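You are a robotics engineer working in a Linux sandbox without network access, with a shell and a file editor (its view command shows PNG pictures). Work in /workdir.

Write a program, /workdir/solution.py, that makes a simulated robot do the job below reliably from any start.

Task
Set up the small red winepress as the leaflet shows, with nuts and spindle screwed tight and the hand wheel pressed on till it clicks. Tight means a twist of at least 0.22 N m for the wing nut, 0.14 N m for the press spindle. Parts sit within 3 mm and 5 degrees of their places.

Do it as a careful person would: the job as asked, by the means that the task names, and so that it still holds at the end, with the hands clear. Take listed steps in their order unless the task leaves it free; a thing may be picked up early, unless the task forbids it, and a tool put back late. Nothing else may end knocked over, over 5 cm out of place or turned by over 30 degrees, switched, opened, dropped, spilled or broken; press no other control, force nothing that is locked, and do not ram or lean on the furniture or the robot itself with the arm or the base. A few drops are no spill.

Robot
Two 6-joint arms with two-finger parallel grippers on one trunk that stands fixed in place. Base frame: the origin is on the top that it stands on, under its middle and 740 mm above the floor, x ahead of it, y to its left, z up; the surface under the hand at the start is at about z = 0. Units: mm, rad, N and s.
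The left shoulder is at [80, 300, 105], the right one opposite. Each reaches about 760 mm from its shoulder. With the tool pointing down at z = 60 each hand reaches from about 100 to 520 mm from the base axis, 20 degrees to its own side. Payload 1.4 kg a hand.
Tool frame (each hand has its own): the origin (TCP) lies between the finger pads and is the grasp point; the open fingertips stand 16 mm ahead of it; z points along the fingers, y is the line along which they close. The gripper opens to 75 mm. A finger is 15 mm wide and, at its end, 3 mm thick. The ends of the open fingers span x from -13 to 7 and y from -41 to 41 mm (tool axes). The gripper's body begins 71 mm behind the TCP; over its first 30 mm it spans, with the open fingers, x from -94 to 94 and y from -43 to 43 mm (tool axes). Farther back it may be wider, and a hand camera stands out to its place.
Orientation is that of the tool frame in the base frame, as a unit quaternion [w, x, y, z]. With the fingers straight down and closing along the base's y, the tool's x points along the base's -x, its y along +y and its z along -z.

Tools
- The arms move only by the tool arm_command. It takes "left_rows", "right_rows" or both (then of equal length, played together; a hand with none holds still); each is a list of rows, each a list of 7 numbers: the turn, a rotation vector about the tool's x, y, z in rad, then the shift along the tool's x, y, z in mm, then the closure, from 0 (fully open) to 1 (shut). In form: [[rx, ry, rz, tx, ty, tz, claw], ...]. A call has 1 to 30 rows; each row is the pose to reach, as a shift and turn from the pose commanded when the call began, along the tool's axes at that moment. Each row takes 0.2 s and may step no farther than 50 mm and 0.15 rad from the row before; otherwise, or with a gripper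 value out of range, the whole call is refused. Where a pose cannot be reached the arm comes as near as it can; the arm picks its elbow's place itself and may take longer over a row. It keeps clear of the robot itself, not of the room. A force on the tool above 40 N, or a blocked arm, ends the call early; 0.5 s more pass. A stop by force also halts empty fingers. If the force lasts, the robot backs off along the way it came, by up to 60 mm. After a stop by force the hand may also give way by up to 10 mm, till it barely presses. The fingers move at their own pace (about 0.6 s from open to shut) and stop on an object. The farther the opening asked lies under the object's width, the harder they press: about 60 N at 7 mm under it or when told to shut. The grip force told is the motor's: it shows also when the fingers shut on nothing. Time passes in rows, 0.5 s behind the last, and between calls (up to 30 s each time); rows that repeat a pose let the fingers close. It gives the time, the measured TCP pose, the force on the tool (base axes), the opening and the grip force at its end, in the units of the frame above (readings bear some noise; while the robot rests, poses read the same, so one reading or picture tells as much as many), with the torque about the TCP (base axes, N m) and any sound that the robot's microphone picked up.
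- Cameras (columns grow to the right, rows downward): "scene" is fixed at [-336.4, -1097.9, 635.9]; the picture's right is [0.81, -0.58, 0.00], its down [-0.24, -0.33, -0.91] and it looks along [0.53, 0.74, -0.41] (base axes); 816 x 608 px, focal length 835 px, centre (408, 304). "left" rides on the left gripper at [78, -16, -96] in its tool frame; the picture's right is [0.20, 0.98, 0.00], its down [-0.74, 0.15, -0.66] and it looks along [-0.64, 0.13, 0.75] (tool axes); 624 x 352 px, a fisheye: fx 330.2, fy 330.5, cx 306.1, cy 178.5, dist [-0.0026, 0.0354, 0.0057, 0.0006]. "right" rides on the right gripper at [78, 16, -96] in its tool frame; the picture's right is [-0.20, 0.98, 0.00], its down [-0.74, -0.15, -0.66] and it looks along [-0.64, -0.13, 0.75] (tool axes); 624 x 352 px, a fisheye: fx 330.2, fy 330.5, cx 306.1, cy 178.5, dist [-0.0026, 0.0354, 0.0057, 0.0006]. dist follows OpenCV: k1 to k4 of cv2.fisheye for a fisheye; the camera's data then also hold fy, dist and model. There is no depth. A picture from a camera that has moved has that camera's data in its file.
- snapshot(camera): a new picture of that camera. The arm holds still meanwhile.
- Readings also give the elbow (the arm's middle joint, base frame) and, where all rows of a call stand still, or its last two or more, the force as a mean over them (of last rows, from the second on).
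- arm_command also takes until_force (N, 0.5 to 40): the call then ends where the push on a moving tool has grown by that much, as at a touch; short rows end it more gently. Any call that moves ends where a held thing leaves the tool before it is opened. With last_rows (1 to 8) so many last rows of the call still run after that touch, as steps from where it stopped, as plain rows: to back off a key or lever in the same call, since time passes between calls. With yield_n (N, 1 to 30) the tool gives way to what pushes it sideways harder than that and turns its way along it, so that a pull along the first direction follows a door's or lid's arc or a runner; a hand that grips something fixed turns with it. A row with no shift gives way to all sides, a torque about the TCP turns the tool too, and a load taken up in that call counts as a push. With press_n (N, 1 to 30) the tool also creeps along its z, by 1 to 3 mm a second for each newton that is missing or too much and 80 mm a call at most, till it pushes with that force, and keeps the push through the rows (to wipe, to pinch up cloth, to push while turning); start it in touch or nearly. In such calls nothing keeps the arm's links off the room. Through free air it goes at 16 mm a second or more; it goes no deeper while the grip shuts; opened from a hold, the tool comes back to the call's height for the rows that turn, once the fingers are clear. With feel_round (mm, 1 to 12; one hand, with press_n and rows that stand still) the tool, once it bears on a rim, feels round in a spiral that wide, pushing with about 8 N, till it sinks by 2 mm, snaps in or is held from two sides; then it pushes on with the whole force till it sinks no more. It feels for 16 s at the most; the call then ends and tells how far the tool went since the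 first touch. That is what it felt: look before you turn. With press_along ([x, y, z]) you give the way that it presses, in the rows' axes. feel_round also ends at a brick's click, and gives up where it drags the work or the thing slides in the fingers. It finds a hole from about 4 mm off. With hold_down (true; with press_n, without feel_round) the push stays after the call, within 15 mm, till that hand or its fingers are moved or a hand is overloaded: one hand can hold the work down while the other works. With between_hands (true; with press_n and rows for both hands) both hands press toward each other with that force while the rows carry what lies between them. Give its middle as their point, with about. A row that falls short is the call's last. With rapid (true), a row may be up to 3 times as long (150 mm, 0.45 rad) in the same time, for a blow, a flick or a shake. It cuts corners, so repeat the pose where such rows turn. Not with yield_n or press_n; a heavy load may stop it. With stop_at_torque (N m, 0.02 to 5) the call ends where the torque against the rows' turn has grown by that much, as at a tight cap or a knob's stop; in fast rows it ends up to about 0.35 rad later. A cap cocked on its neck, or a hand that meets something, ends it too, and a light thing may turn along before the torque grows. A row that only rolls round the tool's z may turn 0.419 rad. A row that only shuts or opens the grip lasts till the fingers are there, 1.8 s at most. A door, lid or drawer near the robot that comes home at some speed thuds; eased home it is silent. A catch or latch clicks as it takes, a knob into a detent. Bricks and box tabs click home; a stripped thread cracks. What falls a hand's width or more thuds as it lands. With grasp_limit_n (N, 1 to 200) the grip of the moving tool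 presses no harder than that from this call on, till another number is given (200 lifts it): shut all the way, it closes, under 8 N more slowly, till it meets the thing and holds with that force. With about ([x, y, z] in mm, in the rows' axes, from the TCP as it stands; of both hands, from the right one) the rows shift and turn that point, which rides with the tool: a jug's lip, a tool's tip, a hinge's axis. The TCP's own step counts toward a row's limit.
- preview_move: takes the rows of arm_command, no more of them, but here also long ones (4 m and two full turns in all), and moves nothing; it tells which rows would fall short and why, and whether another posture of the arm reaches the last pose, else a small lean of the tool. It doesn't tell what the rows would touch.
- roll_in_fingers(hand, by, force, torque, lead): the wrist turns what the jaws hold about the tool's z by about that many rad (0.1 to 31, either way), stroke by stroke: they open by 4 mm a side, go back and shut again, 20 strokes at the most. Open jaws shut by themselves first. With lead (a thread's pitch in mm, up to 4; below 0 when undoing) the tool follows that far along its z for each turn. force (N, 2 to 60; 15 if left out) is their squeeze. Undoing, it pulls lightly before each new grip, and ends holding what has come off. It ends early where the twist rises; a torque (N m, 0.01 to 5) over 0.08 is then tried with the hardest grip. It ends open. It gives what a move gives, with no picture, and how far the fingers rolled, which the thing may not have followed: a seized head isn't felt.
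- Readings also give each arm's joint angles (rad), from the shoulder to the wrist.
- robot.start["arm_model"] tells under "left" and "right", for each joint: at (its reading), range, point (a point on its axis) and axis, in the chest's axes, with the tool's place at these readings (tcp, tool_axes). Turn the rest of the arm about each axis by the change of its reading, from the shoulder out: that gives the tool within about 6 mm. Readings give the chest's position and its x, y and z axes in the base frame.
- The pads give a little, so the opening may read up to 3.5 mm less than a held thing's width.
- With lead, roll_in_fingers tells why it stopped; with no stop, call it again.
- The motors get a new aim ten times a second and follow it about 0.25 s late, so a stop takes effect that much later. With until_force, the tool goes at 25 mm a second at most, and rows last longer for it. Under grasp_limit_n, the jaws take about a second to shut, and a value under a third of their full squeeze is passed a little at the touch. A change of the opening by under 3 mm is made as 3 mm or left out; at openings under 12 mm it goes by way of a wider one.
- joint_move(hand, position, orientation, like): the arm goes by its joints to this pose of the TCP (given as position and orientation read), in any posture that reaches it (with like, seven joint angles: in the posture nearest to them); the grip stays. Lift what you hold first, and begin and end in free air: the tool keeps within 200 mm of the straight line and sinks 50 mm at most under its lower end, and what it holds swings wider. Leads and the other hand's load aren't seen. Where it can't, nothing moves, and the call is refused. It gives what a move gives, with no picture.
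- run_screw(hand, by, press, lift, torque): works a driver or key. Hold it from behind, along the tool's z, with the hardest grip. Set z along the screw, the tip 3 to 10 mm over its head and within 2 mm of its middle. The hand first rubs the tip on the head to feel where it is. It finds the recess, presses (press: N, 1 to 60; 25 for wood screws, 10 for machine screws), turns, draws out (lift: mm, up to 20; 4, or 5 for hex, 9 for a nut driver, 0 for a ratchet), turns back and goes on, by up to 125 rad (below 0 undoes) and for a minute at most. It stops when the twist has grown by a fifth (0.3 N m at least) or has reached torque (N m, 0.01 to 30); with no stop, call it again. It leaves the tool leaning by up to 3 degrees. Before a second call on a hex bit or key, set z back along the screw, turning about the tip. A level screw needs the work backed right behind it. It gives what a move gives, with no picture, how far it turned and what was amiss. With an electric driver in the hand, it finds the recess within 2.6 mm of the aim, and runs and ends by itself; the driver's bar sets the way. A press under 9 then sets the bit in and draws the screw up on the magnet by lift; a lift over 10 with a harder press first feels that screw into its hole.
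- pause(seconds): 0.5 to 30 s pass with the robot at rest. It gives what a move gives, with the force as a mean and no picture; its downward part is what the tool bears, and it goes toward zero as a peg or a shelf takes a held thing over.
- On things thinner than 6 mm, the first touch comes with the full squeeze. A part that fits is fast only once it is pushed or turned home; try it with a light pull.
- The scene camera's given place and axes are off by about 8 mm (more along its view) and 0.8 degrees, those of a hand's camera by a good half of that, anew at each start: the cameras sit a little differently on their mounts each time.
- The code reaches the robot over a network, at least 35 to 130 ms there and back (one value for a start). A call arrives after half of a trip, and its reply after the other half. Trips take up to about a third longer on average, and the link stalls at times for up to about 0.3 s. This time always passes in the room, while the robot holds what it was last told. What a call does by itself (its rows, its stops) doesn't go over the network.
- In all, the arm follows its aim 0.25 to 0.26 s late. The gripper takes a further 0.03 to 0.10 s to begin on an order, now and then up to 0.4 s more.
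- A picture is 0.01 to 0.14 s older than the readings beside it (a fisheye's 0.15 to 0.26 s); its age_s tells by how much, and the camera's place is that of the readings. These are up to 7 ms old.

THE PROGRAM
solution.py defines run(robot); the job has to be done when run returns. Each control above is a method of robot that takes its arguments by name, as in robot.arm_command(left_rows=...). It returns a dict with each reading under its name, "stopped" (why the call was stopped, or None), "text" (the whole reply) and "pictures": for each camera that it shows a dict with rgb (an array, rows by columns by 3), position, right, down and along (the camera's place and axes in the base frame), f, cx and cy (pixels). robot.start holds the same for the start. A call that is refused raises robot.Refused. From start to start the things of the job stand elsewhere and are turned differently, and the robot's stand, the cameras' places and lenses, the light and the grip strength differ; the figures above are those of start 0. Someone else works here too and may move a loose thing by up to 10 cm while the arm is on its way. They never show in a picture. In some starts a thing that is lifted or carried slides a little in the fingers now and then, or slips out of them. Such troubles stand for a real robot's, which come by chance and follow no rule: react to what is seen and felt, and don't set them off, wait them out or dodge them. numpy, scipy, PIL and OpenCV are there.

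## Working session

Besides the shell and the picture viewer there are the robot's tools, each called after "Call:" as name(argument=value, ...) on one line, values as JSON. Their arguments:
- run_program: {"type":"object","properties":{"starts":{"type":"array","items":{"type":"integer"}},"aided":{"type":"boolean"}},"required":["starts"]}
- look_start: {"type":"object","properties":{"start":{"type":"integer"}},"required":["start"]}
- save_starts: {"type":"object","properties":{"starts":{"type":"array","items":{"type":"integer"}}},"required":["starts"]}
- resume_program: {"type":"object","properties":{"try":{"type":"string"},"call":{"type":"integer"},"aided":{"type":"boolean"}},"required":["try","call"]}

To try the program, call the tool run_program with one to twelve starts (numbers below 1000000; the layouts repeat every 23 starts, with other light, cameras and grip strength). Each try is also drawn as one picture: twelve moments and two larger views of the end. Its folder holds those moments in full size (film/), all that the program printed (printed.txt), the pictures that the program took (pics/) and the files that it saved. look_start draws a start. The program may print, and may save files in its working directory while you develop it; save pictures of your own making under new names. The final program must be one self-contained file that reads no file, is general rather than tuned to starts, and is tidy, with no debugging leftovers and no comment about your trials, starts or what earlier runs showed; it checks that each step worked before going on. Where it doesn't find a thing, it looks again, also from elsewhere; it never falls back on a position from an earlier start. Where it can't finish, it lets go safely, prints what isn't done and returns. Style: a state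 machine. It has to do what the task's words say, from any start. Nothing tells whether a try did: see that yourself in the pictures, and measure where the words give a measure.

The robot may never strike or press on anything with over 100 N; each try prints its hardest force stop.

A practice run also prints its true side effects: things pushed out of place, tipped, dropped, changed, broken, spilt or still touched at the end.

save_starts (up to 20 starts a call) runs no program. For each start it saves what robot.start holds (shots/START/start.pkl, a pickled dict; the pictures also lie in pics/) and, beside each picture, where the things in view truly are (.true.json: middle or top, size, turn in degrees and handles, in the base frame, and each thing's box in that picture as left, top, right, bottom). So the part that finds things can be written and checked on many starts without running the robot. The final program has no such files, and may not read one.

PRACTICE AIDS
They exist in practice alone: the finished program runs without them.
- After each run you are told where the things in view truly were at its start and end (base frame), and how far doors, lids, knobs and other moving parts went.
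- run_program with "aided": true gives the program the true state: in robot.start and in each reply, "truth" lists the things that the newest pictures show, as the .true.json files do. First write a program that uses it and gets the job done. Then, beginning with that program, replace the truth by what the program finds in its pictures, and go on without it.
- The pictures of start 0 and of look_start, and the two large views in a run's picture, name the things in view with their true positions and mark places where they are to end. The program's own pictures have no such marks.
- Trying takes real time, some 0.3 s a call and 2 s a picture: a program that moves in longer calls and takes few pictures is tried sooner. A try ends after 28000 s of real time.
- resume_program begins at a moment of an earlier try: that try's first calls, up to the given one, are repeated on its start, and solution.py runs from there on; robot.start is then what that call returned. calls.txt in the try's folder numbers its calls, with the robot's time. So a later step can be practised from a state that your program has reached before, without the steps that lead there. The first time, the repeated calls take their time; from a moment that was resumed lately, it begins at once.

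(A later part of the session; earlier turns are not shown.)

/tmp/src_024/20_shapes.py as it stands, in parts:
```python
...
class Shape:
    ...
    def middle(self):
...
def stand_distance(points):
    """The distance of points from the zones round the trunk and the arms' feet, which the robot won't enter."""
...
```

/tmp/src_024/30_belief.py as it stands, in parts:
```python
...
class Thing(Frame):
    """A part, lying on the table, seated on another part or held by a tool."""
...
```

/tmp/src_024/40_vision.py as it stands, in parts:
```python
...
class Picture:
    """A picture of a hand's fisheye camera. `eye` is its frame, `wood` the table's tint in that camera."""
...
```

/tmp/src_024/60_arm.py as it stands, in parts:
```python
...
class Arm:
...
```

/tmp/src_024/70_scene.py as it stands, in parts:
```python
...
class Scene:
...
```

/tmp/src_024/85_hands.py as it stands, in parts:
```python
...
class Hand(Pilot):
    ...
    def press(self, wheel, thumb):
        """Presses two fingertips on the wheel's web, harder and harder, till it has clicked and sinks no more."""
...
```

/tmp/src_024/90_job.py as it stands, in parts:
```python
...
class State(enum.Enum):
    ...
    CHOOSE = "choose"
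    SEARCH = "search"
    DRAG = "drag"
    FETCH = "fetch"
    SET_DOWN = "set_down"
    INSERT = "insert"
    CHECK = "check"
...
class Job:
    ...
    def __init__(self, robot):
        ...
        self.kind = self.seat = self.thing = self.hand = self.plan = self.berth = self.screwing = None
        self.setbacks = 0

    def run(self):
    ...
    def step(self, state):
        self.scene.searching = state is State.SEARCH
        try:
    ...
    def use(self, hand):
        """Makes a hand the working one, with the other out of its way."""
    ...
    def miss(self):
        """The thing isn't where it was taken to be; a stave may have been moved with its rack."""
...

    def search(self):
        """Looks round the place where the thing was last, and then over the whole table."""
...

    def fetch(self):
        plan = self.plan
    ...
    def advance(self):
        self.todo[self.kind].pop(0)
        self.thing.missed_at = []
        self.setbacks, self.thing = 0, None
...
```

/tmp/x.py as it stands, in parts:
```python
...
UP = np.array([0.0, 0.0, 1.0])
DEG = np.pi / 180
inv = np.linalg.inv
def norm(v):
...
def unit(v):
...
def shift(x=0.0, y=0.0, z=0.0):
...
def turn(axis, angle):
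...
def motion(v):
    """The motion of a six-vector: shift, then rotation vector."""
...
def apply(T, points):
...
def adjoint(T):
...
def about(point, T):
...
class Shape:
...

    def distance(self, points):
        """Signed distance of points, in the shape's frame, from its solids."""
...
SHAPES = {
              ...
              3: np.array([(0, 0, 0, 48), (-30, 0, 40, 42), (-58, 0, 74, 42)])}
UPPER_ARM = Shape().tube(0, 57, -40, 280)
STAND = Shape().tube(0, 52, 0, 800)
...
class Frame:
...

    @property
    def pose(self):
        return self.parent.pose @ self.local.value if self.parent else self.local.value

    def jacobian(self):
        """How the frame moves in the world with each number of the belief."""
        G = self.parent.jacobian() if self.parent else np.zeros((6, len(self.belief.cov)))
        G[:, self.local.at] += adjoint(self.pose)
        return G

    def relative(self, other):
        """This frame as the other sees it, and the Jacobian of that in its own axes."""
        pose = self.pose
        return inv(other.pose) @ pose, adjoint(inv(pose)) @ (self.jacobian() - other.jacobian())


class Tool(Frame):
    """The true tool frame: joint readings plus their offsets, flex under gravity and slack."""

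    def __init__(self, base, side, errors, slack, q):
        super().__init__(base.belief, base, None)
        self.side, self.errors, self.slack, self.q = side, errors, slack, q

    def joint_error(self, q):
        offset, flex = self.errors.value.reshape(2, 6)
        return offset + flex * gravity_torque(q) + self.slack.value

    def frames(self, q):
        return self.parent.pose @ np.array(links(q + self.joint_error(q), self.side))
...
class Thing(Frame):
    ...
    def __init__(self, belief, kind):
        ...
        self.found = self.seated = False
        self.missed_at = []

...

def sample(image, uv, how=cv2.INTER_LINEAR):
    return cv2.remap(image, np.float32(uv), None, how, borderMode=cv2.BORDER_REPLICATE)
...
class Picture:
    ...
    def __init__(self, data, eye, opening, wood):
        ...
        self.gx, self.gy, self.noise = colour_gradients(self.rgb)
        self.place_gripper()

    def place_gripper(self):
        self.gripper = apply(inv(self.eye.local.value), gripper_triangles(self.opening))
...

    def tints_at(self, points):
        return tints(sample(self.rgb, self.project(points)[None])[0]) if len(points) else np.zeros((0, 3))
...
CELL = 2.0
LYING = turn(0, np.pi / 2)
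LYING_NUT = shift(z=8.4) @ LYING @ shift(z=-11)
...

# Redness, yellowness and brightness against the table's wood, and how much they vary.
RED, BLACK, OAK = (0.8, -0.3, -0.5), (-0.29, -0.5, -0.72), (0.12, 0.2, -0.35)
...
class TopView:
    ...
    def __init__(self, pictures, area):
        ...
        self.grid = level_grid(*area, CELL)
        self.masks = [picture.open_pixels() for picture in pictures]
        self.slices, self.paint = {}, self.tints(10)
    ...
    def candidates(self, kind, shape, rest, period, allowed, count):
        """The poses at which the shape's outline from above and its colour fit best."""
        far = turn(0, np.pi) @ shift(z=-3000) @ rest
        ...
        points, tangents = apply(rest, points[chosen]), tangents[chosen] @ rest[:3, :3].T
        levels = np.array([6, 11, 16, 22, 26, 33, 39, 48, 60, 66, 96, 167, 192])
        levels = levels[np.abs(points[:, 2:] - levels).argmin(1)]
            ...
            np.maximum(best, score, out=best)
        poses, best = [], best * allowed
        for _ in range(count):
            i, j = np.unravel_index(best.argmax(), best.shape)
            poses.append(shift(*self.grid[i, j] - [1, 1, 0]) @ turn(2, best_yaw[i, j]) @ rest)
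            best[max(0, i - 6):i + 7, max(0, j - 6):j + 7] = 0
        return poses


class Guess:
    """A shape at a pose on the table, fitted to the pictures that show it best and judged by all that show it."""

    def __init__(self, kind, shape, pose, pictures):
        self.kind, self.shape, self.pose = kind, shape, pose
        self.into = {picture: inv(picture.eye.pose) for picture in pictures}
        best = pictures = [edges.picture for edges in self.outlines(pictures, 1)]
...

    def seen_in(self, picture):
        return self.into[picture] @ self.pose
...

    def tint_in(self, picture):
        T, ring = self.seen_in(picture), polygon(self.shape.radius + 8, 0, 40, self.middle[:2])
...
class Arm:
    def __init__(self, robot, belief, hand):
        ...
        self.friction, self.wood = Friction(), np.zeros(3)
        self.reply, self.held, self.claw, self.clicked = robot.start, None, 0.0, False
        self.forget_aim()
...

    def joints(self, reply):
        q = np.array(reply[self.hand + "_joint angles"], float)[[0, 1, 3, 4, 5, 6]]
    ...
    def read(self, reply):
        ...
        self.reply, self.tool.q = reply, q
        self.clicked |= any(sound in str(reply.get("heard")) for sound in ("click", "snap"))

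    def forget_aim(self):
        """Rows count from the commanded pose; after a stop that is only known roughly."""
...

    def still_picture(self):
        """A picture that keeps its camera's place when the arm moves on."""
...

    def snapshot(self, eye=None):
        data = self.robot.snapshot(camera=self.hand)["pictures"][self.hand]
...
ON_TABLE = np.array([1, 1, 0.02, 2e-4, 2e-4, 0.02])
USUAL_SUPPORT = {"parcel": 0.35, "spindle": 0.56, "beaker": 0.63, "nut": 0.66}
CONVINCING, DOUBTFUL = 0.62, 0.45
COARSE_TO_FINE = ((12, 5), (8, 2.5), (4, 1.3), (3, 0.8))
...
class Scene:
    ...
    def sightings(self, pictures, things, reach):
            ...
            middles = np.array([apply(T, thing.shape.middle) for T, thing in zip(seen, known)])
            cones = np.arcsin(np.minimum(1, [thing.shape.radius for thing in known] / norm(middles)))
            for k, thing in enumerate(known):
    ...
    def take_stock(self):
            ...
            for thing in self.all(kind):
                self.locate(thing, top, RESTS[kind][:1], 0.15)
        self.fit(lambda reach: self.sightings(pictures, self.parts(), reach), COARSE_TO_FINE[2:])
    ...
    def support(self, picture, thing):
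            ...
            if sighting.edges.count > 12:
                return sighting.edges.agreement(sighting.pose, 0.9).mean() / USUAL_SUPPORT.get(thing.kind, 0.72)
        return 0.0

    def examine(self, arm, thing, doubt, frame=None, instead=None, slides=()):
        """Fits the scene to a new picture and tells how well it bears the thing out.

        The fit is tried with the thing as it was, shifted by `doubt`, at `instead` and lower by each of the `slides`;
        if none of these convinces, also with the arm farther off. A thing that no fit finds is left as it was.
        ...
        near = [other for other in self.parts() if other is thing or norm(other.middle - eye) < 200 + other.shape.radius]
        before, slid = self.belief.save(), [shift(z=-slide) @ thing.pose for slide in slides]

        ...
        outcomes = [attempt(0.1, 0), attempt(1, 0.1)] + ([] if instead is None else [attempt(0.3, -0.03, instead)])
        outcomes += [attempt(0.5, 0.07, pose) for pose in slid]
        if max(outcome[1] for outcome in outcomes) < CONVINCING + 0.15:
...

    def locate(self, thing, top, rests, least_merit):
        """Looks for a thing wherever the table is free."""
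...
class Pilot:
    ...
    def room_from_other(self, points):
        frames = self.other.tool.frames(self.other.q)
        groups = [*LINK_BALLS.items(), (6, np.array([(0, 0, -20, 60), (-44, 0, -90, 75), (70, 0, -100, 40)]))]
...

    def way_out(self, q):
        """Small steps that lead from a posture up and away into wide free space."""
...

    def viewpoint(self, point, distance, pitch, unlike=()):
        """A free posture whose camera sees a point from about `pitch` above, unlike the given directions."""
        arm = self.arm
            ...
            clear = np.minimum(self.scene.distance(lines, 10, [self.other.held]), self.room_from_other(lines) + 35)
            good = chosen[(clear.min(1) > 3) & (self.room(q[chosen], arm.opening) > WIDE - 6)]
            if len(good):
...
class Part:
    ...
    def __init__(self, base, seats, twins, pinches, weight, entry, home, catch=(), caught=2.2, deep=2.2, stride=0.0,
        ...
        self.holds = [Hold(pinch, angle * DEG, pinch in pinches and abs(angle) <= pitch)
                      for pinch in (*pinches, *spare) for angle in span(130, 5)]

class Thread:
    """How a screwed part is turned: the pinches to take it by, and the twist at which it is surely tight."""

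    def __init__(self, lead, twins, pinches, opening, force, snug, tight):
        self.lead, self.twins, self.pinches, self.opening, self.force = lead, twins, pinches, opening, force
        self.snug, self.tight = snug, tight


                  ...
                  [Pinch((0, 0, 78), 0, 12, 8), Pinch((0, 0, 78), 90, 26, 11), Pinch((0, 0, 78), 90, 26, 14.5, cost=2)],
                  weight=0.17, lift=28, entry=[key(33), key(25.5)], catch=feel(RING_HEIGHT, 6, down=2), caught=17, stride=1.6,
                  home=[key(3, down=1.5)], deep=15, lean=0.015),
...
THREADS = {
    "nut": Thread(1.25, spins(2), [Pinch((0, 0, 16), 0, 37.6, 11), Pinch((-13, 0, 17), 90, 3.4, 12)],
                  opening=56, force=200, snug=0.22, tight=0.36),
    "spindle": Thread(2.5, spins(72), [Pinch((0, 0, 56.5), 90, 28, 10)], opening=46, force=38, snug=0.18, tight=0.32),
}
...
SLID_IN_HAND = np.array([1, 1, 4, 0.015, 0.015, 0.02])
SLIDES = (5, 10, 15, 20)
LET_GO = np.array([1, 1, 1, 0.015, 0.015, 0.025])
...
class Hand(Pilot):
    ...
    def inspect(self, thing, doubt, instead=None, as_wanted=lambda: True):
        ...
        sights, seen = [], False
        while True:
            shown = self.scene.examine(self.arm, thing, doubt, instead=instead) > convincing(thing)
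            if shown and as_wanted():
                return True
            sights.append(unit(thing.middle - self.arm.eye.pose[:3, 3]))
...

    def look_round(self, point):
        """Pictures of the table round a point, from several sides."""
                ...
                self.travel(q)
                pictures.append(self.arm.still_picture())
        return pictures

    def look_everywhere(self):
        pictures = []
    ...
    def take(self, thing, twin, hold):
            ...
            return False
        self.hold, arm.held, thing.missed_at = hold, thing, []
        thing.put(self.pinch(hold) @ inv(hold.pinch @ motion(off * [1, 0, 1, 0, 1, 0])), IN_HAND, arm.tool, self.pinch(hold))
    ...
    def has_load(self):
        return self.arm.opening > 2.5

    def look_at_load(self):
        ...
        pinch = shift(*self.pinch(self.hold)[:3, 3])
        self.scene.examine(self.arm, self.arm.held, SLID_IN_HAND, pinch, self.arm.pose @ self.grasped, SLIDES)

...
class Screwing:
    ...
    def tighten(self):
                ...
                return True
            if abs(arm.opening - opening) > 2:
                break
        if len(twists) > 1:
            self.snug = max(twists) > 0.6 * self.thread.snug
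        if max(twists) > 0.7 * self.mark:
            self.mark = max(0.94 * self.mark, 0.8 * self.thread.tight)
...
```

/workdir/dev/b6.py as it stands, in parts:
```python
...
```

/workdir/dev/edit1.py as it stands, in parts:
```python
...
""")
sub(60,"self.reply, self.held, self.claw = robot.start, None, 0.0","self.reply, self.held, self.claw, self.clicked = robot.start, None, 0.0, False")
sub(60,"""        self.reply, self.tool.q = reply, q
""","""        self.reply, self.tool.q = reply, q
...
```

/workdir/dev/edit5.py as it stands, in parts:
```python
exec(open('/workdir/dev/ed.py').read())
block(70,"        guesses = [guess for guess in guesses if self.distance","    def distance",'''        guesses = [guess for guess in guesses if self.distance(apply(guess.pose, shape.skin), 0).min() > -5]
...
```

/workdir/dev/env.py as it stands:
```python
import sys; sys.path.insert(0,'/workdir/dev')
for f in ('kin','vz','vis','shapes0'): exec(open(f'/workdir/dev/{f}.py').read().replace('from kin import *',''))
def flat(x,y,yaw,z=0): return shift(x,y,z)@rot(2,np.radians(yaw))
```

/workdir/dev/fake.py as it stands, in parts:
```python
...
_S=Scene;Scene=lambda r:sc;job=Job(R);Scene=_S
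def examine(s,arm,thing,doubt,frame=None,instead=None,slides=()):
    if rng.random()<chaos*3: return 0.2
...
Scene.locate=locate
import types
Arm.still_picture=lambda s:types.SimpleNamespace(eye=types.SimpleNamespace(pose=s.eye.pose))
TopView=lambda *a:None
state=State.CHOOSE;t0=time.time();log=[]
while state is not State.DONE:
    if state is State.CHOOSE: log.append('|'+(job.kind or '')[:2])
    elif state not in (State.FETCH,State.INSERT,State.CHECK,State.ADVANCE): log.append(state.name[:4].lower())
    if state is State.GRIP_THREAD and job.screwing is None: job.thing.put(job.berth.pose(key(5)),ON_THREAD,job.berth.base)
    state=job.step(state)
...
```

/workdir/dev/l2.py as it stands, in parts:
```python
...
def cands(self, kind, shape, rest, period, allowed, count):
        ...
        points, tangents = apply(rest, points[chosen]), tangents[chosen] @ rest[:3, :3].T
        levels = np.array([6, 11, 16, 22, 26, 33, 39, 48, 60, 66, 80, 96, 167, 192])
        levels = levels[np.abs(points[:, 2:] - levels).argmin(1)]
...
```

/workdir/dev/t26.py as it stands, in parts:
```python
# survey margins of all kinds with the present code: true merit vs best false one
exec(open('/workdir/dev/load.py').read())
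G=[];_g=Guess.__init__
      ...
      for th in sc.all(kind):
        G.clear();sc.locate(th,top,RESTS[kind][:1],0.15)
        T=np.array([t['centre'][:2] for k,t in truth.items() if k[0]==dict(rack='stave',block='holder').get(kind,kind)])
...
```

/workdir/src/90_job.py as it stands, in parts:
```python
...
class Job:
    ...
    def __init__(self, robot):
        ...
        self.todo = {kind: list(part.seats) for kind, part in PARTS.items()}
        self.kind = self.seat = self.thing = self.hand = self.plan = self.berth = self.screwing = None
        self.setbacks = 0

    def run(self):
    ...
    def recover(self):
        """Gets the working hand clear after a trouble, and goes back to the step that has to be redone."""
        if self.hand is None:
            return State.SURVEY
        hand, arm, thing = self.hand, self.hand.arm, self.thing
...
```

```bash
cd /workdir && cat > /tmp/e1.py <<'EOF'
exec(open('/workdir/dev/ed.py').read())
# ---- rests and tumbles
block(50,'LYING = turn(0','# Redness, yellowness','''TILES = [corner + [[0, 0], [390, 420]] for corner in AREA[0] + lattice((0, 370), (0, 400, 800, 1200))]


def resting(kind, tilt, azimuth=0):
    """The pose on the table, with its middle over the origin, of a thing that is tipped by so many degrees."""
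    shape = SHAPES[kind]
    pose = turn(0, tilt * DEG) @ turn(2, azimuth * DEG) @ shift(*-shape.middle)
    return shift(z=-apply(pose, shape.ends.reshape(-1, 3))[:, 2].min()) @ pose


# The ways in which a thing can rest on the table, the usual one first: its tilt, the azimuth of that tilt
# and the turn after which it looks the same.
RESTS = {kind: [(resting(kind, tilt, azimuth), period * DEG) for tilt, azimuth, period in rests] for kind, rests in {
    "press": [(0, 0, 360)],
    "ring": [(0, 0, 45)],
    "hoop": [(0, 0, 45), (180, 0, 45), (90, 0, 180)],
    "yoke": [(0, 0, 180)],
    "rack": [(0, 0, 360)],
    "block": [(0, 0, 90)],
    "beaker": [(0, 0, 0), (88, 0, 360), (180, 0, 0)],
    "parcel": [(0, 0, 0)],
    "plunger": [(0, 0, 0), (112, 0, 360)],
    "wheel": [(0, 0, 0)],
    "nut": [(90, 0, 360), (0, 0, 180), (122, 0, 360), (90, 20, 360), (90, -20, 360)],
    "spindle": [(83, 30, 360)],
    "stave": [(0, 0, 180), (90, 90, 180), (90, 0, 180)],
}.items()}

# The ways to lay a thing down, the best first. A nut that is laid with its wings level rolls over.
STEADY_RESTS = RESTS | {"nut": RESTS["nut"][1:], "hoop": RESTS["hoop"][::2], "beaker": RESTS["beaker"][:2]}

# The ranges of tilt and azimuth over which a part looks different.
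TUMBLES = {"beaker": (180, 0), "ring": (90, 45), "parcel": (90, 0), "stave": (90, 180), "hoop": (180, 45),
           "plunger": (180, 0), "yoke": (90, 180), "nut": (180, 180), "spindle": (180, 0), "wheel": (90, 0)}


def tumbles(kind):
    """The rough poses of a fallen part that leans on something or lies on top of it."""
    most, sector = TUMBLES.get(kind, (-1, 0))
    for tilt, lift in itertools.product(range(0, most + 1, 18), (2, 22)):
        for azimuth in np.linspace(0, sector, max(1, round(sector * np.sin(tilt * DEG) / 20)), endpoint=False):
            yield shift(z=lift) @ resting(kind, tilt, azimuth), 2 * np.pi


# How well the pictures usually bear out a thing's outline.
USUAL_SUPPORT = dict.fromkeys(SHAPES, 0.72) | {"parcel": 0.35, "spindle": 0.56, "beaker": 0.63, "nut": 0.66}

''')
sub(70,'USUAL_SUPPORT = {"parcel": 0.35, "spindle": 0.56, "beaker": 0.63, "nut": 0.66}\n','')
sub(70,'USUAL_SUPPORT.get(thing.kind, 0.72)','USUAL_SUPPORT[thing.kind]')
sub(50,'[picture.open_pixels() for picture in pictures]','[picture.open_pixels() * picture.unblotted for picture in pictures]')
sub(50,'''"""The poses at which the shape's outline from above and its colour fit best."""''','''"""The poses at which the shape's outline from above and its colour fit best, each after its score."""''')
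sub(50,'48, 60, 66, 96, 167','48, 60, 66, 80, 96, 167')
sub(50,'''        poses, best = [], best * allowed
''','''        best *= allowed
''')
sub(50,'''            poses.append(shift(*self.grid[i, j] - [1, 1, 0]) @ turn(2, best_yaw[i, j]) @ rest)
''','''            yield best[i, j] / len(points), shift(*self.grid[i, j] - [1, 1, 0]) @ turn(2, best_yaw[i, j]) @ rest
''')
sub(50,'''j + 7] = 0
        return poses
''','''j + 7] = 0
''')
sub(50,'''    """A shape at a pose on the table, fitted to the pictures that show it best and judged by all that show it."""

    def __init__(self, kind, shape, pose, pictures):
        self.kind, self.shape, self.pose = kind, shape, pose
''','''    """A shape at a pose, fitted to the pictures that show it best and judged by all that show it.

    The fit slides it over the table, or moves it every way if it is `free`.
    """

    def __init__(self, kind, shape, pose, pictures, free=False):
        self.kind, self.shape, self.pose, self.free = kind, shape, pose, free
''')
block(50,'    def seen_in(self, picture):','    def tint_in','''    @property
    def quality(self):
        return self.merit / USUAL_SUPPORT[self.kind]

    def seen_in(self, picture):
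        return self.into[picture] @ self.pose

    def outlines(self, pictures, reach):
        found = (Edges(picture, self.shape, T, picture.screens_for(apply(T, self.shape.middle), self.shape.radius), reach)
                 for picture, T in zip(pictures, map(self.seen_in, pictures)))
        return [edges for edges in found if edges.count > 8]

    def slide(self, found, blur):
        frame, axes = shift(*self.middle), np.eye(6) if self.free else np.eye(6)[:, [0, 1, 5]]
        ways = adjoint(inv(self.pose) @ frame) @ axes
        H, g = map(sum, zip(*(edges.pull(self.seen_in(edges.picture), blur) for edges in found)))
        step = np.linalg.solve(ways.T @ H @ ways + np.diag(np.repeat([0.05, 30], 3) @ axes), ways.T @ g)
        self.pose = frame @ motion(axes @ step) @ inv(frame) @ self.pose

    def or_reversed(self):
        """The best of this guess and of those with its ends, or its top and bottom, changed over."""
        poses = [about(self.middle, turn(2, np.pi)) @ self.pose]
        if self.free and self.kind in ("stave", "hoop", "beaker"):
            poses.append(self.pose @ about(self.shape.middle, turn(0, np.pi)))
        others = [Guess(self.kind, self.shape, pose, list(self.into), self.free) for pose in poses]
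        return max(self, *others, key=lambda guess: guess.merit)

''')
# ---- pictures
sub(40,'''        self.place_gripper()

''','''        self.unblotted, self.screens = np.ones(self.noise.shape, np.float32), []
        self.place_gripper()

''')
sub(40,'''    def tints_at(self, points):''','''    def screens_for(self, middle, radius):
        """The triangles that may hide a ball; `screens` lists the middle, radius and triangles of things."""
        return [self.gripper] + [triangles for centre, size, triangles in self.screens
                                 if angle_between(middle, centre) < cone(middle, radius) + cone(centre, size)]

    def blot(self, outlines, centres, radii):
        """Takes some outlines and balls out of the picture's edges."""
        for edges in outlines:
            along = edges.across[:, ::-1] * [2.5, -2.5]
            cv2.polylines(self.unblotted, np.int32(8 * np.stack([edges.uv - along, edges.uv + along], 1)), False, 0, 4, shift=3)
        for (u, v), size in zip(self.project(centres), self.focal[0] * cone(centres, radii)):
            cv2.circle(self.unblotted, (int(u), int(v)), int(size), 0, -1)
        self.gx, self.gy = self.gx * self.unblotted[..., None], self.gy * self.unblotted[..., None]

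    def tints_at(self, points):''')
sub(40,'''def sample(image''','''def cone(middle, radius):
    """Half the angle under which a ball is seen from the origin."""
    return np.arcsin(np.minimum(1, radius / norm(middle)))


def sample(image''')
sub(70,'cones = np.arcsin(np.minimum(1, [thing.shape.radius for thing in known] / norm(middles)))','cones = cone(middles, [thing.shape.radius for thing in known])')
# ---- arm
sub(20,'UPPER_ARM = Shape()','''ARM_BALLS = {0: np.array([(0, 0, 30, 60), (20, 0, 105, 58)]), **LINK_BALLS,
             6: np.array([(0, 0, -20, 60), (-44, 0, -90, 75), (70, 0, -100, 40)])}
UPPER_ARM = Shape()''')
block(60,'    def still_picture(self):','    def snapshot','')
sub(60,'''    def joints(self, reply):''','''    def balls(self):
        """Balls (x, y, z, radius) that cover the arm as it stands; the last three cover its hand."""
        frames = self.tool.frames(self.q)
        return np.concatenate([np.c_[apply(frames[link], balls[:, :3]), balls[:, 3]] for link, balls in ARM_BALLS.items()])

    def joints(self, reply):''')
sub(60,'self.reply, self.held, self.claw, self.clicked = robot.start, None, 0.0, False','self.reply, self.held, self.claw = robot.start, None, 0.0\n        self.clicked = self.emptied = False')
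sub(60,'''for sound in ("click", "snap"))
''','''for sound in ("click", "snap"))
        self.emptied |= "left the tool" in str(reply["stopped"])
''')
block(75,'        frames = self.other.tool.frames','    def way_out','''        balls = self.other.balls()
        return (norm(points[..., None, :] - balls[:, :3]) - balls[:, 3]).min(-1)

''')
sub(75,'def viewpoint(self, point, distance, pitch, unlike=()):\n        """A free posture whose camera sees a point from about `pitch` above, unlike the given directions."""',
 'def viewpoint(self, point, distance, pitch, unlike=(), hidden_too=False):\n        """A free posture whose camera sees a point from about `pitch` above, unlike the given directions."""')
sub(75,'good = chosen[(clear.min(1) > 3) & ','good = chosen[((clear.min(1) > 3) | hidden_too) & ')
# ---- scene
sub(70,'''instead=None, slides=()):''','''instead=None, others=()):''')
sub(70,'at `instead` and lower by each of the `slides`;','at `instead` and at each of the `others`;')
sub(70,'before, slid = self.belief.save(), [shift(z=-slide) @ thing.pose for slide in slides]','before = self.belief.save()')
sub(70,'for pose in slid]','for pose in others]')
sub(70,'self.locate(thing, top, RESTS[kind][:1], 0.15)','self.locate(thing, top)')
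block(70,'    def locate(self','    def distance(self','''    def search_picture(self, arm):
        """A picture with the robot and the outlines of the known things blotted out. It keeps its camera's place."""
        picture, before = arm.snapshot(), self.belief.save()
        self.fit(lambda reach: self.sightings([picture], self.parts(), reach), COARSE_TO_FINE)
        into, known = inv(arm.eye.pose), [thing for thing in self.things if thing.known]
        outlines = [sighting.edges for sighting in self.sightings([picture], known, 1) if sighting.edges.count]
        balls = np.concatenate([other.balls()[:-3 if other is arm else None] for other in self.arms])
        picture.blot(outlines, apply(into, balls[:, :3]), balls[:, 3])
        picture.screens = [(apply(into, thing.middle), thing.shape.radius, apply(into @ thing.pose, thing.shape.triangles))
                           for thing in known]
        picture.eye = types.SimpleNamespace(pose=arm.eye.pose, local=arm.eye.local)
        self.belief.restore(before)
        return picture

    def guesses(self, thing, top, rests, each, count, free=False):
        """The `count` best fits of a thing to a top view, out of `each` for every way to rest."""
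        staves = [stave.local.value for stave in self.all("stave") if stave.parent is thing and stave.found]
        shape, leaflet = make_rack(staves) if thing.kind == "rack" else thing.shape, self.one("leaflet")
        sheet = apply(inv(leaflet.pose), top.grid)
        usable = (self.bench.inset(top.grid) > (-70 if thing.missed_at else -30)) & (stand_distance(top.grid) > 3)
        usable &= ~(leaflet.found & (sheet[..., 0] > 0) & (np.abs(sheet[..., 1]) < 230))

        @functools.cache
        def allowed(height):
            return usable & (self.distance(top.grid + height * UP, 10) > (0 if free else 3))

        def plausible(pose, overlap):
            skin = apply(pose, shape.skin)
            gaps = np.sort(np.minimum(self.distance(skin, 20), skin[:, 2]))
            return gaps[15 if free else 0] > -overlap and gaps[0] < 2 * overlap

        found = [pair for rest, period in rests for pair in top.candidates(
            thing.kind, shape, rest, period, allowed(round(apply(rest, shape.middle)[2], -1) + 5 if free else 4), each)]
        poses = [pose for score, pose in sorted(found, key=lambda pair: -pair[0]) if score > 0 and plausible(pose, 8)]
        guesses = [Guess(thing.kind, shape, pose, top.pictures, free) for pose in poses[:count]]
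        return [guess for guess in guesses if plausible(guess.pose, 5)]

    def accept(self, thing, guess):
        thing.put(guess.or_reversed().pose, TUMBLED if guess.free else 2 * ON_TABLE)
        self.bench.take_in(apply(thing.pose, guess.shape.skin))

    def locate(self, thing, top):
        """Looks for a thing that stands as usual, wherever the table is free."""
        thing.found, count = False, 3 if thing.shape.radius > 50 else 12
        guesses = self.guesses(thing, top, RESTS[thing.kind][:1], count, count)
        best = max(guesses, key=lambda guess: guess.merit, default=None)
        if best and best.merit > 0.15:
            self.accept(thing, best)

    def leads(self, thing, pictures, areas):
        """Guesses at how a lost thing lies in some areas, each at another place, the likeliest first."""
        def promise(guess):
            misses = sum(norm(guess.middle - place) < 15 for place in thing.missed_at + thing.ruled_out)
            return guess.quality - 0.14 * guess.free - 0.12 * misses

        guesses, leads = [], []
        for top in (TopView(pictures, area) for area in areas):
            guesses += self.guesses(thing, top, RESTS[thing.kind], 6, 10)
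            guesses += self.guesses(thing, top, tumbles(thing.kind), 4, 30, True)
        for guess in sorted(guesses, key=promise, reverse=True):
            if guess.quality > 0.25 and all(norm(guess.middle - lead.middle) > 30 for lead in leads):
                leads.append(guess)
        return leads

''')
sub(70,'CONVINCING, DOUBTFUL','TUMBLED = np.array([2, 2, 2, 0.04, 0.04, 0.04])\nCONVINCING, DOUBTFUL')
sub(30,'self.missed_at = []','self.missed_at, self.ruled_out = [], []')
# ---- hands
sub(85,'SLIDES = (5, 10, 15, 20)','SLIDES = shift(z=-np.arange(5, 21, 5))')
sub(85,'self.arm.pose @ self.grasped, SLIDES)','self.arm.pose @ self.grasped, SLIDES @ self.arm.held.pose)')
sub(85,'''        while True:
            shown = self.scene.examine(self.arm, thing, doubt, instead=instead) > convincing(thing)
''','''        while True:
            turned = thing.pose @ spins(12)[1:6] if thing.kind == "nut" and thing.seated else ()
            shown = self.scene.examine(self.arm, thing, doubt, instead=instead, others=turned) > convincing(thing)
''')
block(85,'    def look_round(self, point):','    def look_everywhere','''    def look_round(self, point, distance):
        """Pictures of the table round a point, from several sides."""
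        pictures = []
        self.withdraw()
        self.arm.grip(FULL_OPENING)
        for pitch, hidden_too in zip((75, 60, 60) * 2, [False] * 3 + [True] * 3):
            sights = [unit(point - picture.eye.pose[:3, 3]) for picture in pictures]
            q = self.viewpoint(point, distance, pitch, sights, hidden_too) if len(pictures) < 3 else None
            if q is not None:
                self.travel(q)
                pictures.append(self.scene.search_picture(self.arm))
        return pictures

''')
sub(85,'pictures.append(self.arm.still_picture())','pictures.append(self.scene.search_picture(self.arm))')
sub(85,'self.hold, arm.held, thing.missed_at = hold, thing, []','self.hold, arm.held, arm.emptied = hold, thing, False\n        thing.missed_at, thing.ruled_out = [], []')
sub(85,'return self.arm.opening > 2.5','return self.arm.opening > 2.5 and not self.arm.emptied')
sub(85,'''            if abs(arm.opening - opening) > 2:
                break''','''            strained = sum(twist > 0.6 * self.thread.snug for twist in twists)
            if abs(arm.opening - opening) > 2 or strained >= self.thread.steps[self.grip]:
                break''')
sub(85,'if max(twists) > 0.7 * self.mark:','if max(twists) > max(0.7 * self.mark, twists[-1]):')
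sub(78,'''    """How a screwed part is turned: the pinches to take it by, and the twist at which it is surely tight."""

    def __init__(self, lead, twins, pinches, opening, force, snug, tight):''','''    """How a screwed part is turned: the pinches to take it by, and the twist at which it is surely tight.

    Each pinch holds for so many small `steps` under load.
    """

    def __init__(self, lead, twins, pinches, steps, opening, force, snug, tight):''')
sub(78,'self.snug, self.tight = snug, tight','self.steps, self.snug, self.tight = steps, snug, tight')
sub(78,'90, 3.4, 12)],\n                  opening','90, 3.4, 12)], steps=(3, 20),\n                  opening')
sub(78,'[Pinch((0, 0, 56.5), 90, 28, 10)], opening=46, force=38, snug','[Pinch((0, 0, 56.5), 90, 28, 10)], steps=(20,),\n                      opening=46, force=38, snug')
sub(78,'for angle in span(130, 5)]','for angle in span(175, 5)]')
sub(78,'''                  weight=0.17, lift=28''','''                  spare=[Pinch((0, 0, z), azimuth, width, depth, cost=1) for z in (45, 15)
                         for azimuth, width, depth in ((0, 12, 8), (90, 26, 13.5))],
                  weight=0.17, lift=28''')
# ---- job
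sub(90,'''    SEARCH = "search"
''','''    SEARCH = "search"
    SWEEP = "sweep"
    VERIFY = "verify"
    NOT_FOUND = "not_found"
''')
sub(90,'        self.setbacks = 0\n','        self.lost, self.leads, self.swept, self.setbacks = None, [], False, 0\n')
sub(90,'self.scene.searching = state is State.SEARCH','self.scene.searching = state in (State.SEARCH, State.SWEEP, State.VERIFY)')
block(90,'    def search(self):','    def fetch(self):','''    def leads_round(self, place, distance, reach):
        self.use(min(self.hands, key=lambda hand: norm(place - hand.arm.base)))
        return self.scene.leads(self.lost, self.hand.look_round(place, distance), [place[:2] + [[-reach], [reach]]])

    def search(self):
        """Looks round the place where the thing was last."""
        self.lost, self.swept = self.thing.parent if self.thing.found else self.thing, False
        places = self.lost.missed_at
        self.leads = self.leads_round(places[-1] * [1, 1, 0], 290, 200)[:2] if places else []
        return State.VERIFY

    def sweep(self):
        """Looks over the whole table."""
        self.use(self.hands[0])
        pictures = [picture for hand in self.hands for picture in hand.look_everywhere()]
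        self.leads, self.swept = self.scene.leads(self.lost, pictures, TILES)[:4], True
        return State.VERIFY

    def verify(self):
        """Takes a close look at the likeliest place."""
        thing = self.lost
        if not self.leads:
            return State.NOT_FOUND if self.swept or thing.parent and len(thing.missed_at) < 3 else State.SWEEP
        place = self.leads.pop(0).middle
        found = self.leads_round(place, 200, 50)
        if not found or found[0].quality < (0.65 if thing.parent else 0.5 - 0.015 * self.setbacks):
            thing.ruled_out.append(place)
            return State.VERIFY
        self.scene.accept(thing, found[0])
        thing.seated = False
        return State.CHOOSE

    def not_found(self):
        """A thing that was on or in another is taken to be still there; any other is looked for again later."""
        thing = self.lost
        thing.found = thing.parent is not None
        self.setbacks += 0 if thing.found else 2
        return State.CHECK if thing.seated else State.CHOOSE

    def drag(self):
        drag = self.planner.drag(self.thing)
        if drag is None:
            print(f"The {self.kind} seems to be out of reach.")
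        else:
            self.use(drag[0])
            self.hand.drag(self.thing, *drag[1:])
        return self.miss()

''')
sub(90,'self.thing.missed_at = []','self.thing.missed_at, self.thing.ruled_out = [], []')
EOF
python3 /tmp/e1.py && OUT=/tmp/x.py ./build.sh && grep -n "self.hand.withdraw()" src/90_job.py | head -3
```

```text
2794 /tmp/x.py
77:        self.hand.withdraw()
166:        self.hand.withdraw()
193:        self.hand.withdraw()
```

```bash
cd /workdir && cat > /tmp/e2.py <<'EOF'
exec(open('/workdir/dev/ed.py').read())
sub(90,'''        self.kind = self.seat = self.thing = self.hand = self.plan = self.berth = self.screwing = None
        self.lost, self.leads, self.swept, self.setbacks = None, [], False, 0
''','''        self.kind = self.seat = self.thing = self.plan = self.berth = self.screwing = self.lost = None
        self.hand, self.leads, self.swept, self.setbacks = self.hands[0], [], False, 0
''')
sub(90,'        if self.hand is None:\n','        if not self.scene.press.known:\n')
s=open('/workdir/dev/load.py').read()
if 'Thing.ruled_out' not in s:
    open('/workdir/dev/load.py','a').write('''
if hasattr(Scene,'leads'): Thing.ruled_out=[]; Arm.emptied=False; Picture.screens=[]; Picture.unblotted=1
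''')
s=open('/workdir/dev/fake.py').read()
s=s.replace('instead=None,slides=()','instead=None,others=()')
i=s.index('def locate(');j=s.index('state=State.CHOOSE;t0')
s=s[:i]+'''import types
def leads(s,thing,pictures,areas):
    pose=R.last_pose.get(thing,shift(250,-400)@RESTS[thing.kind][0][0])
    g=types.SimpleNamespace(pose=pose,middle=apply(pose,thing.shape.middle),quality=1,free=False,shape=thing.shape);g.or_reversed=lambda:g
    return [g]*int(rng.random()<0.8)
Scene.leads=leads
Scene.search_picture=lambda s,arm:types.SimpleNamespace(eye=types.SimpleNamespace(pose=arm.eye.pose))
'''+s[j:]
open('/workdir/dev/fake.py','w').write(s)
for f in ('t26','t27'):
    s=open(f'/workdir/dev/{f}.py').read().replace('sc.locate(th,top,RESTS[kind][:1],0.15)','sc.locate(th,top)');open(f'/workdir/dev/{f}.py','w').write(s)
EOF
python3 /tmp/e2.py; export OMP_NUM_THREADS=1 OPENBLAS_NUM_THREADS=1
(timeout 550 python3 dev/t26.py 022_start18 022_start6 022_start5 022_start10 022_start22 022_start19 022_start20 022_start14 022_start11 018_start0 018_start1 018_start13 > /tmp/a.txt 2>&1 &) ; timeout 280 python3 dev/fake.py 021_start15 0 0;  timeout 280 python3 dev/fake.py 021_start4 3 0.015; cat /tmp/a.txt
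```

```text
| |be |ri |pa |st |st |st |st |st |st |st |st |ho |pl set_ |yo |yo grip run_ grip run_ grip run_ tigh grip tigh |nu grip run_ grip run_ grip run_ tigh grip tigh |nu drag sear veri |sp drag sear veri veri swee veri not_ |sp sear veri veri swee veri |sp drag sear veri |sp drag sear veri |sp drag fini
021_start15 left ['spindle', 'wheel'] calls 488 rows 4579 83s
FETCH: the right arm stopped short: chaos
INSERT: the left arm stopped short: chaos
INSERT: the right arm stopped short: chaos
INSERT: the left arm stopped short: chaos
FETCH: the left arm stopped short: chaos
FETCH: the left arm stopped short: chaos
FETCH: the right arm stopped short: chaos
INSERT: the right arm stopped short: chaos
TIGHTEN: the right arm stopped short: chaos
GRIP_THREAD: the right arm stopped short: chaos
| |be reco |ri |ri |pa |st |st set_ |st |st reco |st reco |st |st reco |st |st reco |st set_ |st |st sear veri |ho reco |ho |ho |pl |yo grip run_ grip run_ grip run_ tigh grip tigh |nu set_ sear veri |nu sear veri |nu grip run_ grip run_ grip run_ tigh grip tigh |nu reco |sp reco set_ sear veri |sp grip run_ grip run_ grip run_ tigh grip tigh reco grip run_ grip reco grip run_ grip run_ grip run_ tigh grip tigh |sp clic |wh revi fini
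021_start4 left [] calls 543 rows 4911 89s
022_start18: block? wheel? spindle?
022_start6: yoke 0.42 vs 0.30 [[199. 406.]] true [[313.0, 44.0]]; rack 0.51 vs 0.40 [[255. 250.]] true [[253.5, 203.0]]; block? wheel? spindle?
022_start5: yoke 0.62 vs 0.47 [[245.  -6.]] true [[218.0, -1.0]]; block? wheel? spindle?
022_start10: block? wheel? spindle?
022_start22: block? wheel?
022_start19: block? WRONG plunger 0.07 vs 0.56 [[ 385. -344.]] true [[363.0, -347.0]]; wheel? parcel 0.28 vs 0.13 [[ 268. -391.]] true [[491.0, -247.0]]; spindle? WRONG nut 0.10 vs 0.42 [[ 277. -467.]] true [[278.0, -394.0], [253.0, -466.0]]; WRONG nut 0.10 vs 0.42 [[ 301. -392.]] true [[278.0, -394.0], [253.0, -466.0]];
022_start20: WRONG ring 0.11 vs 0.63 [[462. 193.]] true [[484.0, 189.0]]; WRONG hoop -1.00 vs 0.71 [[431. 346.]] true [[454.0, 342.0]]; WRONG rack -1.00 vs 0.48 [[265. 217.]] true [[288.5, 211.375]]; block? wheel? spindle?
022_start14: block? wheel? spindle?
022_start11: block? wheel? parcel 0.33 vs 0.20 [[ 290. -622.]] true [[205.0, -553.0]]; nut 0.26 vs 0.11 [[ 491. -163.]] true [[512.0, -147.0], [582.0, -436.0]];
018_start0: yoke 0.57 vs 0.43 [[364.  39.]] true [[390.0, 43.0]]; block? wheel? spindle?
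018_start1: block? wheel? spindle?
018_start13: block? wheel? spindle?
```

```bash
cd /workdir && export OMP_NUM_THREADS=1 OPENBLAS_NUM_THREADS=1; cat > /tmp/t2.py <<'EOF'
exec(open('/workdir/dev/load.py').read())
import glob
f=sorted(glob.glob('/workdir/runs/021_start15/ck/*.pkl'))[0]
job=restore(f)[0]; t=job.scene.one('spindle'); print(t.found,t.middle,t.pose)
print([ (t.kind,t.middle.round()) for t in job.scene.things])
EOF
python3 /tmp/t2.py; grep -n "spindle" runs/021_start15/dev.txt | head -20 | cut -c1-200
```

```text
True [637.64 -28.87  11.43] [[  0.05  -0.12   0.99 599.48]
 [  1.     0.01  -0.05 -26.98]
 [ -0.     0.99   0.12   6.74]
 [  0.     0.     0.     1.  ]]
[('press', array([333., 229.,  96.])), ('ring', array([502., 535.,  11.])), ('hoop', array([525., 729.,   8.])), ('yoke', array([178., 526.,   7.])), ('nut', array([283.,  15.,   8.])), ('nut', array([472., 130.,   8.])), ('spindle', array([638., -29.,  11.])), ('wheel', array([432.,  49.,   7.])), ('stave', array([305., 632.,  51.])), ('stave', array([363., 631.,  51.])), ('stave', array([305., 589.,  51.])), ('stave', array([363., 588.,  51.])), ('stave', array([304., 546.,  51.])), ('stave', array([362., 545.,  51.])), ('stave', array([304., 503.,  51.])), ('stave', array([362., 502.,  51.])), ('beaker', array([133., 114.,  20.])), ('parcel', array([169., -37.,  18.])), ('plunger', array([290., -81.,  33.])), ('block', array([390., -66.,  17.])), ('rack', array([333., 567.,  13.])), ('leaflet', array([634., 230., 145.]))]
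517:[946]  plan spindle right cost 1.6 w 13.5 pitch 125 spot True seat (0.0 0.0 -3.3 | 0.0 0.0 0.0)
518:[946] FETCH spindle t 2485 real 4144 cpu 262
519:[950]  examine spindle sup 1.01 moved (0.3 -0.0 0.0 | 0.0 -0.2 -0.0) tool (-1.6 -0.5 -0.7 | 0.0 -0.2 0.1)
520:[952]  examine spindle sup 1.09 moved (-0.1 0.0 -0.3 | -0.0 0.0 0.0) tool (-0.2 0.5 -0.1 | -0.1 -0.0 -0.0)
521:[959]  examine spindle sup 1.04 moved (0.1 0.6 0.1 | -0.2 0.0 -0.0) tool (-0.0 -0.0 -0.0 | -0.0 -0.0 -0.0)
523:[959] SET_DOWN spindle t 2517 real 4166 cpu 263
524:[961]  examine spindle sup 1.02 moved (0.0 0.0 0.1 | 0.0 -0.1 -0.0) tool (0.0 0.0 -0.0 | -0.0 0.0 0.0)
527:[962] RECOVER spindle t 2525 real 4174 cpu 263
528:[964] INSERT spindle t 2528 real 4176 cpu 263
529:[964] SET_DOWN spindle t 2528 real 4176 cpu 263
530:[967]  examine spindle sup 1.10 moved (0.1 -0.0 -0.0 | 0.2 0.1 -0.0) tool (-0.0 -0.0 -0.0 | -0.0 0.0 -0.0)
533:[972] SEARCH spindle t 2548 real 4194 cpu 264
534:[981]  locate spindle False [157.03 -54.68  11.44] z axis [-0.7   0.7   0.12] None
535:[1038]  locate spindle True [154.21 -54.12  11.44] z axis [-0.71  0.69  0.12] None
536:[1038] CHOOSE spindle t 2693 real 4302 cpu 268
537:[1038]  plan spindle right cost 3.0 w 29 pitch 95 spot False seat (0.0 0.0 -3.3 | 0.0 0.0 0.0)
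538:[1038] FETCH spindle t 2693 real 4302 cpu 269
539:[1042]  examine spindle sup 0.80 moved (-0.3 -0.1 0.4 | 0.0 -1.1 -0.1) tool (1.3 -0.1 -0.1 | 0.1 0.2 0.2)
540:[1044]  examine spindle sup 0.84 moved (-0.3 0.0 -0.0 | 0.0 0.1 0.0) tool (-0.1 -0.1 0.3 | -0.0 -0.1 -0.0)
541:[1049]  examine spindle sup 0.81 moved (-0.9 0.7 -0.5 | 0.8 0.6 -0.0) tool (-0.0 1.2 0.7 | -0.3 0.1 -0.2)
```

```bash
cd /workdir && export OMP_NUM_THREADS=1 OPENBLAS_NUM_THREADS=1; python3 dev/b6.py 021_start15 946; sed 's#/workdir/dev/load.py.).read()#/workdir/dev/load.py'"'"').read().replace("/workdir/src/","/tmp/src_024/")#' dev/b6.py > /tmp/b6o.py; python3 /tmp/b6o.py 021_start15 946;  sed 's#/workdir/dev/load.py.).read()#/workdir/dev/load.py'"'"').read().replace("/workdir/src/","/tmp/src_022/")#' dev/b6.py > /tmp/b6o.py; python3 /tmp/b6o.py 021_start15 946
```

```text
State.DRAG 1.2488174438476562 [637.23 -28.74  11.43]
('right', array([[ -0.69,   0.34,   0.64, 663.65],
       [  0.63,   0.71,   0.3 ,   3.33],
       [ -0.35,   0.61,  -0.71,  17.89]]), array([-91.65, -92.2 ,   0.  ]))
State.FETCH 2.390645742416382 [637.23 -28.74  11.43]
right 1.5503596778853352 13.5 125.00000000000001 True [[ -0.74   0.05   0.67 598.31]
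 [  0.04   1.    -0.03 -26.78]
 [ -0.67  -0.    -0.74  17.37]]
State.FETCH 2.4443671703338623 [637.23 -28.74  11.43]
right 1.5503596778853352 13.5 125.00000000000001 True [[ -0.74   0.05   0.67 598.31]
 [  0.04   1.    -0.03 -26.78]
 [ -0.67  -0.    -0.74  17.37]]
```

```bash
cd /workdir && export OMP_NUM_THREADS=1 OPENBLAS_NUM_THREADS=1; cat > /tmp/t3.py <<'EOF'
exec(open('/workdir/dev/load.py').read())
ims=[]
for run in ['022_start10','022_start11','022_start14','022_start20','021_start2','021_start4']:
    job=restore(sorted(glob.glob(f'/workdir/runs/{run}/ck/*.pkl'))[0])[0]; t=job.scene.one('spindle')
    sc,pics,truth=restore(f'/workdir/v/sv/{run}.pkl')
    out=run
    for az in (0,15,30):
        g=Guess('spindle',t.shape,t.pose@turn(2,az*DEG),pics); out+=f' az{az} {g.support:.2f}'
    print(out, [v for k,v in truth.items() if k[0]=='spindle'][:1])
EOF
python3 /tmp/t3.py; grep -h "examine spindle" runs/022_start11/dev.txt | head -5; ls runs/022_start11/ov | tail -32 | tr '\n' ' '
```

```text
022_start10 az0 0.35 az15 0.33 az30 0.30 []
022_start11 az0 0.43 az15 0.36 az30 0.35 [{'name': 'press spindle', 'centre': [468.0, -447.0, 12.0], 'size': [30.0, 26.0, 78.0], 'yaw': 143.0, 'tilt': 83, 'foot_top_z': [-6.0, 29.0]}]
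022_start14 az0 0.45 az15 0.32 az30 0.38 []
022_start20 az0 0.30 az15 0.29 az30 0.25 []
021_start2 az0 0.32 az15 0.31 az30 0.27 [{'name': 'press spindle', 'centre': [415.0, -97.0, 12.0], 'size': [30.0, 26.0, 78.0], 'yaw': -93.0, 'tilt': 83, 'foot_top_z': [-6.0, 29.0]}]
021_start4 az0 0.46 az15 0.41 az30 0.39 [{'name': 'press spindle', 'centre': [261.0, -459.0, 12.0], 'size': [30.0, 26.0, 78.0], 'yaw': -75.0, 'tilt': 83, 'foot_top_z': [-6.0, 29.0]}]
[811]  examine spindle sup 0.71 moved (0.4 -0.0 0.0 | 0.0 -0.6 -0.1) tool (-2.8 0.1 -0.8 | 0.2 -0.2 -0.1)
[813]  examine spindle sup 0.70 moved (0.2 -0.0 0.1 | 0.0 -0.3 -0.0) tool (-0.5 0.7 -0.8 | -0.0 0.1 -0.2)
[818]  examine spindle sup 0.73 moved (-0.1 0.8 0.8 | 0.2 -0.1 -0.2) tool (0.6 -1.5 1.1 | 0.2 0.1 0.2)
[820]  examine spindle sup 0.89 moved (0.1 -0.1 0.2 | 0.2 -0.2 -0.2) tool (0.4 -0.7 0.0 | 0.2 0.0 0.2)
[822]  examine spindle sup 0.93 moved (-0.1 0.1 -0.0 | 0.1 0.0 -0.2) tool (0.6 0.5 0.0 | -0.1 0.1 0.1)
0641.jpg 0644.jpg 0664.jpg 0683.jpg 0702.jpg 0721.jpg 0740.jpg 0759.jpg 0778.jpg 0799.jpg 0808.jpg 0811.jpg 0813.jpg 0818.jpg 0820.jpg 0822.jpg 0830.jpg 0833.jpg 0853.jpg 0872.jpg 0891.jpg 0916.jpg 0919.jpg 0921.jpg 0926.jpg 0928.jpg 0930.jpg 0936.jpg 0939.jpg 0951.jpg 0952.jpg 0954.jpg 
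```

```bash
cd /workdir && cat dev/ov.py; python3 - <<'EOF'
import cv2,numpy as np
ims=[cv2.imread(f'/workdir/runs/022_start11/ov/{n:04d}.jpg')[150:550,380:900] for n in (811,813,818,822)]
cv2.imwrite('/workdir/v/a.png',np.vstack([np.hstack(ims[:2]),np.hstack(ims[2:])]))
EOF
```

```text
import sys,glob,cv2,numpy as np
# ov.py run cols scale [x0,y0,w,h] names...
run,cols,scale,*names=sys.argv[1:];box=None
if names and ',' in names[0]: box=list(map(int,names.pop(0).split(',')))
fs=[f'/workdir/runs/{run}/ov/{int(n):04d}.jpg' if '/' not in n else f'/workdir/runs/{n.split("/")[0]}/ov/{int(n.split("/")[1]):04d}.jpg' for n in names] or sorted(glob.glob(f'/workdir/runs/{run}/ov/*.jpg'))
ims=[]
for f in fs:
    im=cv2.imread(f)
    if box: im=im[box[1]:box[1]+box[3],box[0]:box[0]+box[2]].copy();cv2.putText(im,f[-8:-4],(5,22),0,.7,(0,255,255),2)
    ims.append(cv2.resize(im,None,fx=float(scale),fy=float(scale),interpolation=cv2.INTER_AREA))
cols=int(cols);ims+=[ims[0]*0]*(-len(ims)%cols)
cv2.imwrite('/workdir/v/a.png',np.vstack([np.hstack(ims[i:i+cols]) for i in range(0,len(ims),cols)]))
```

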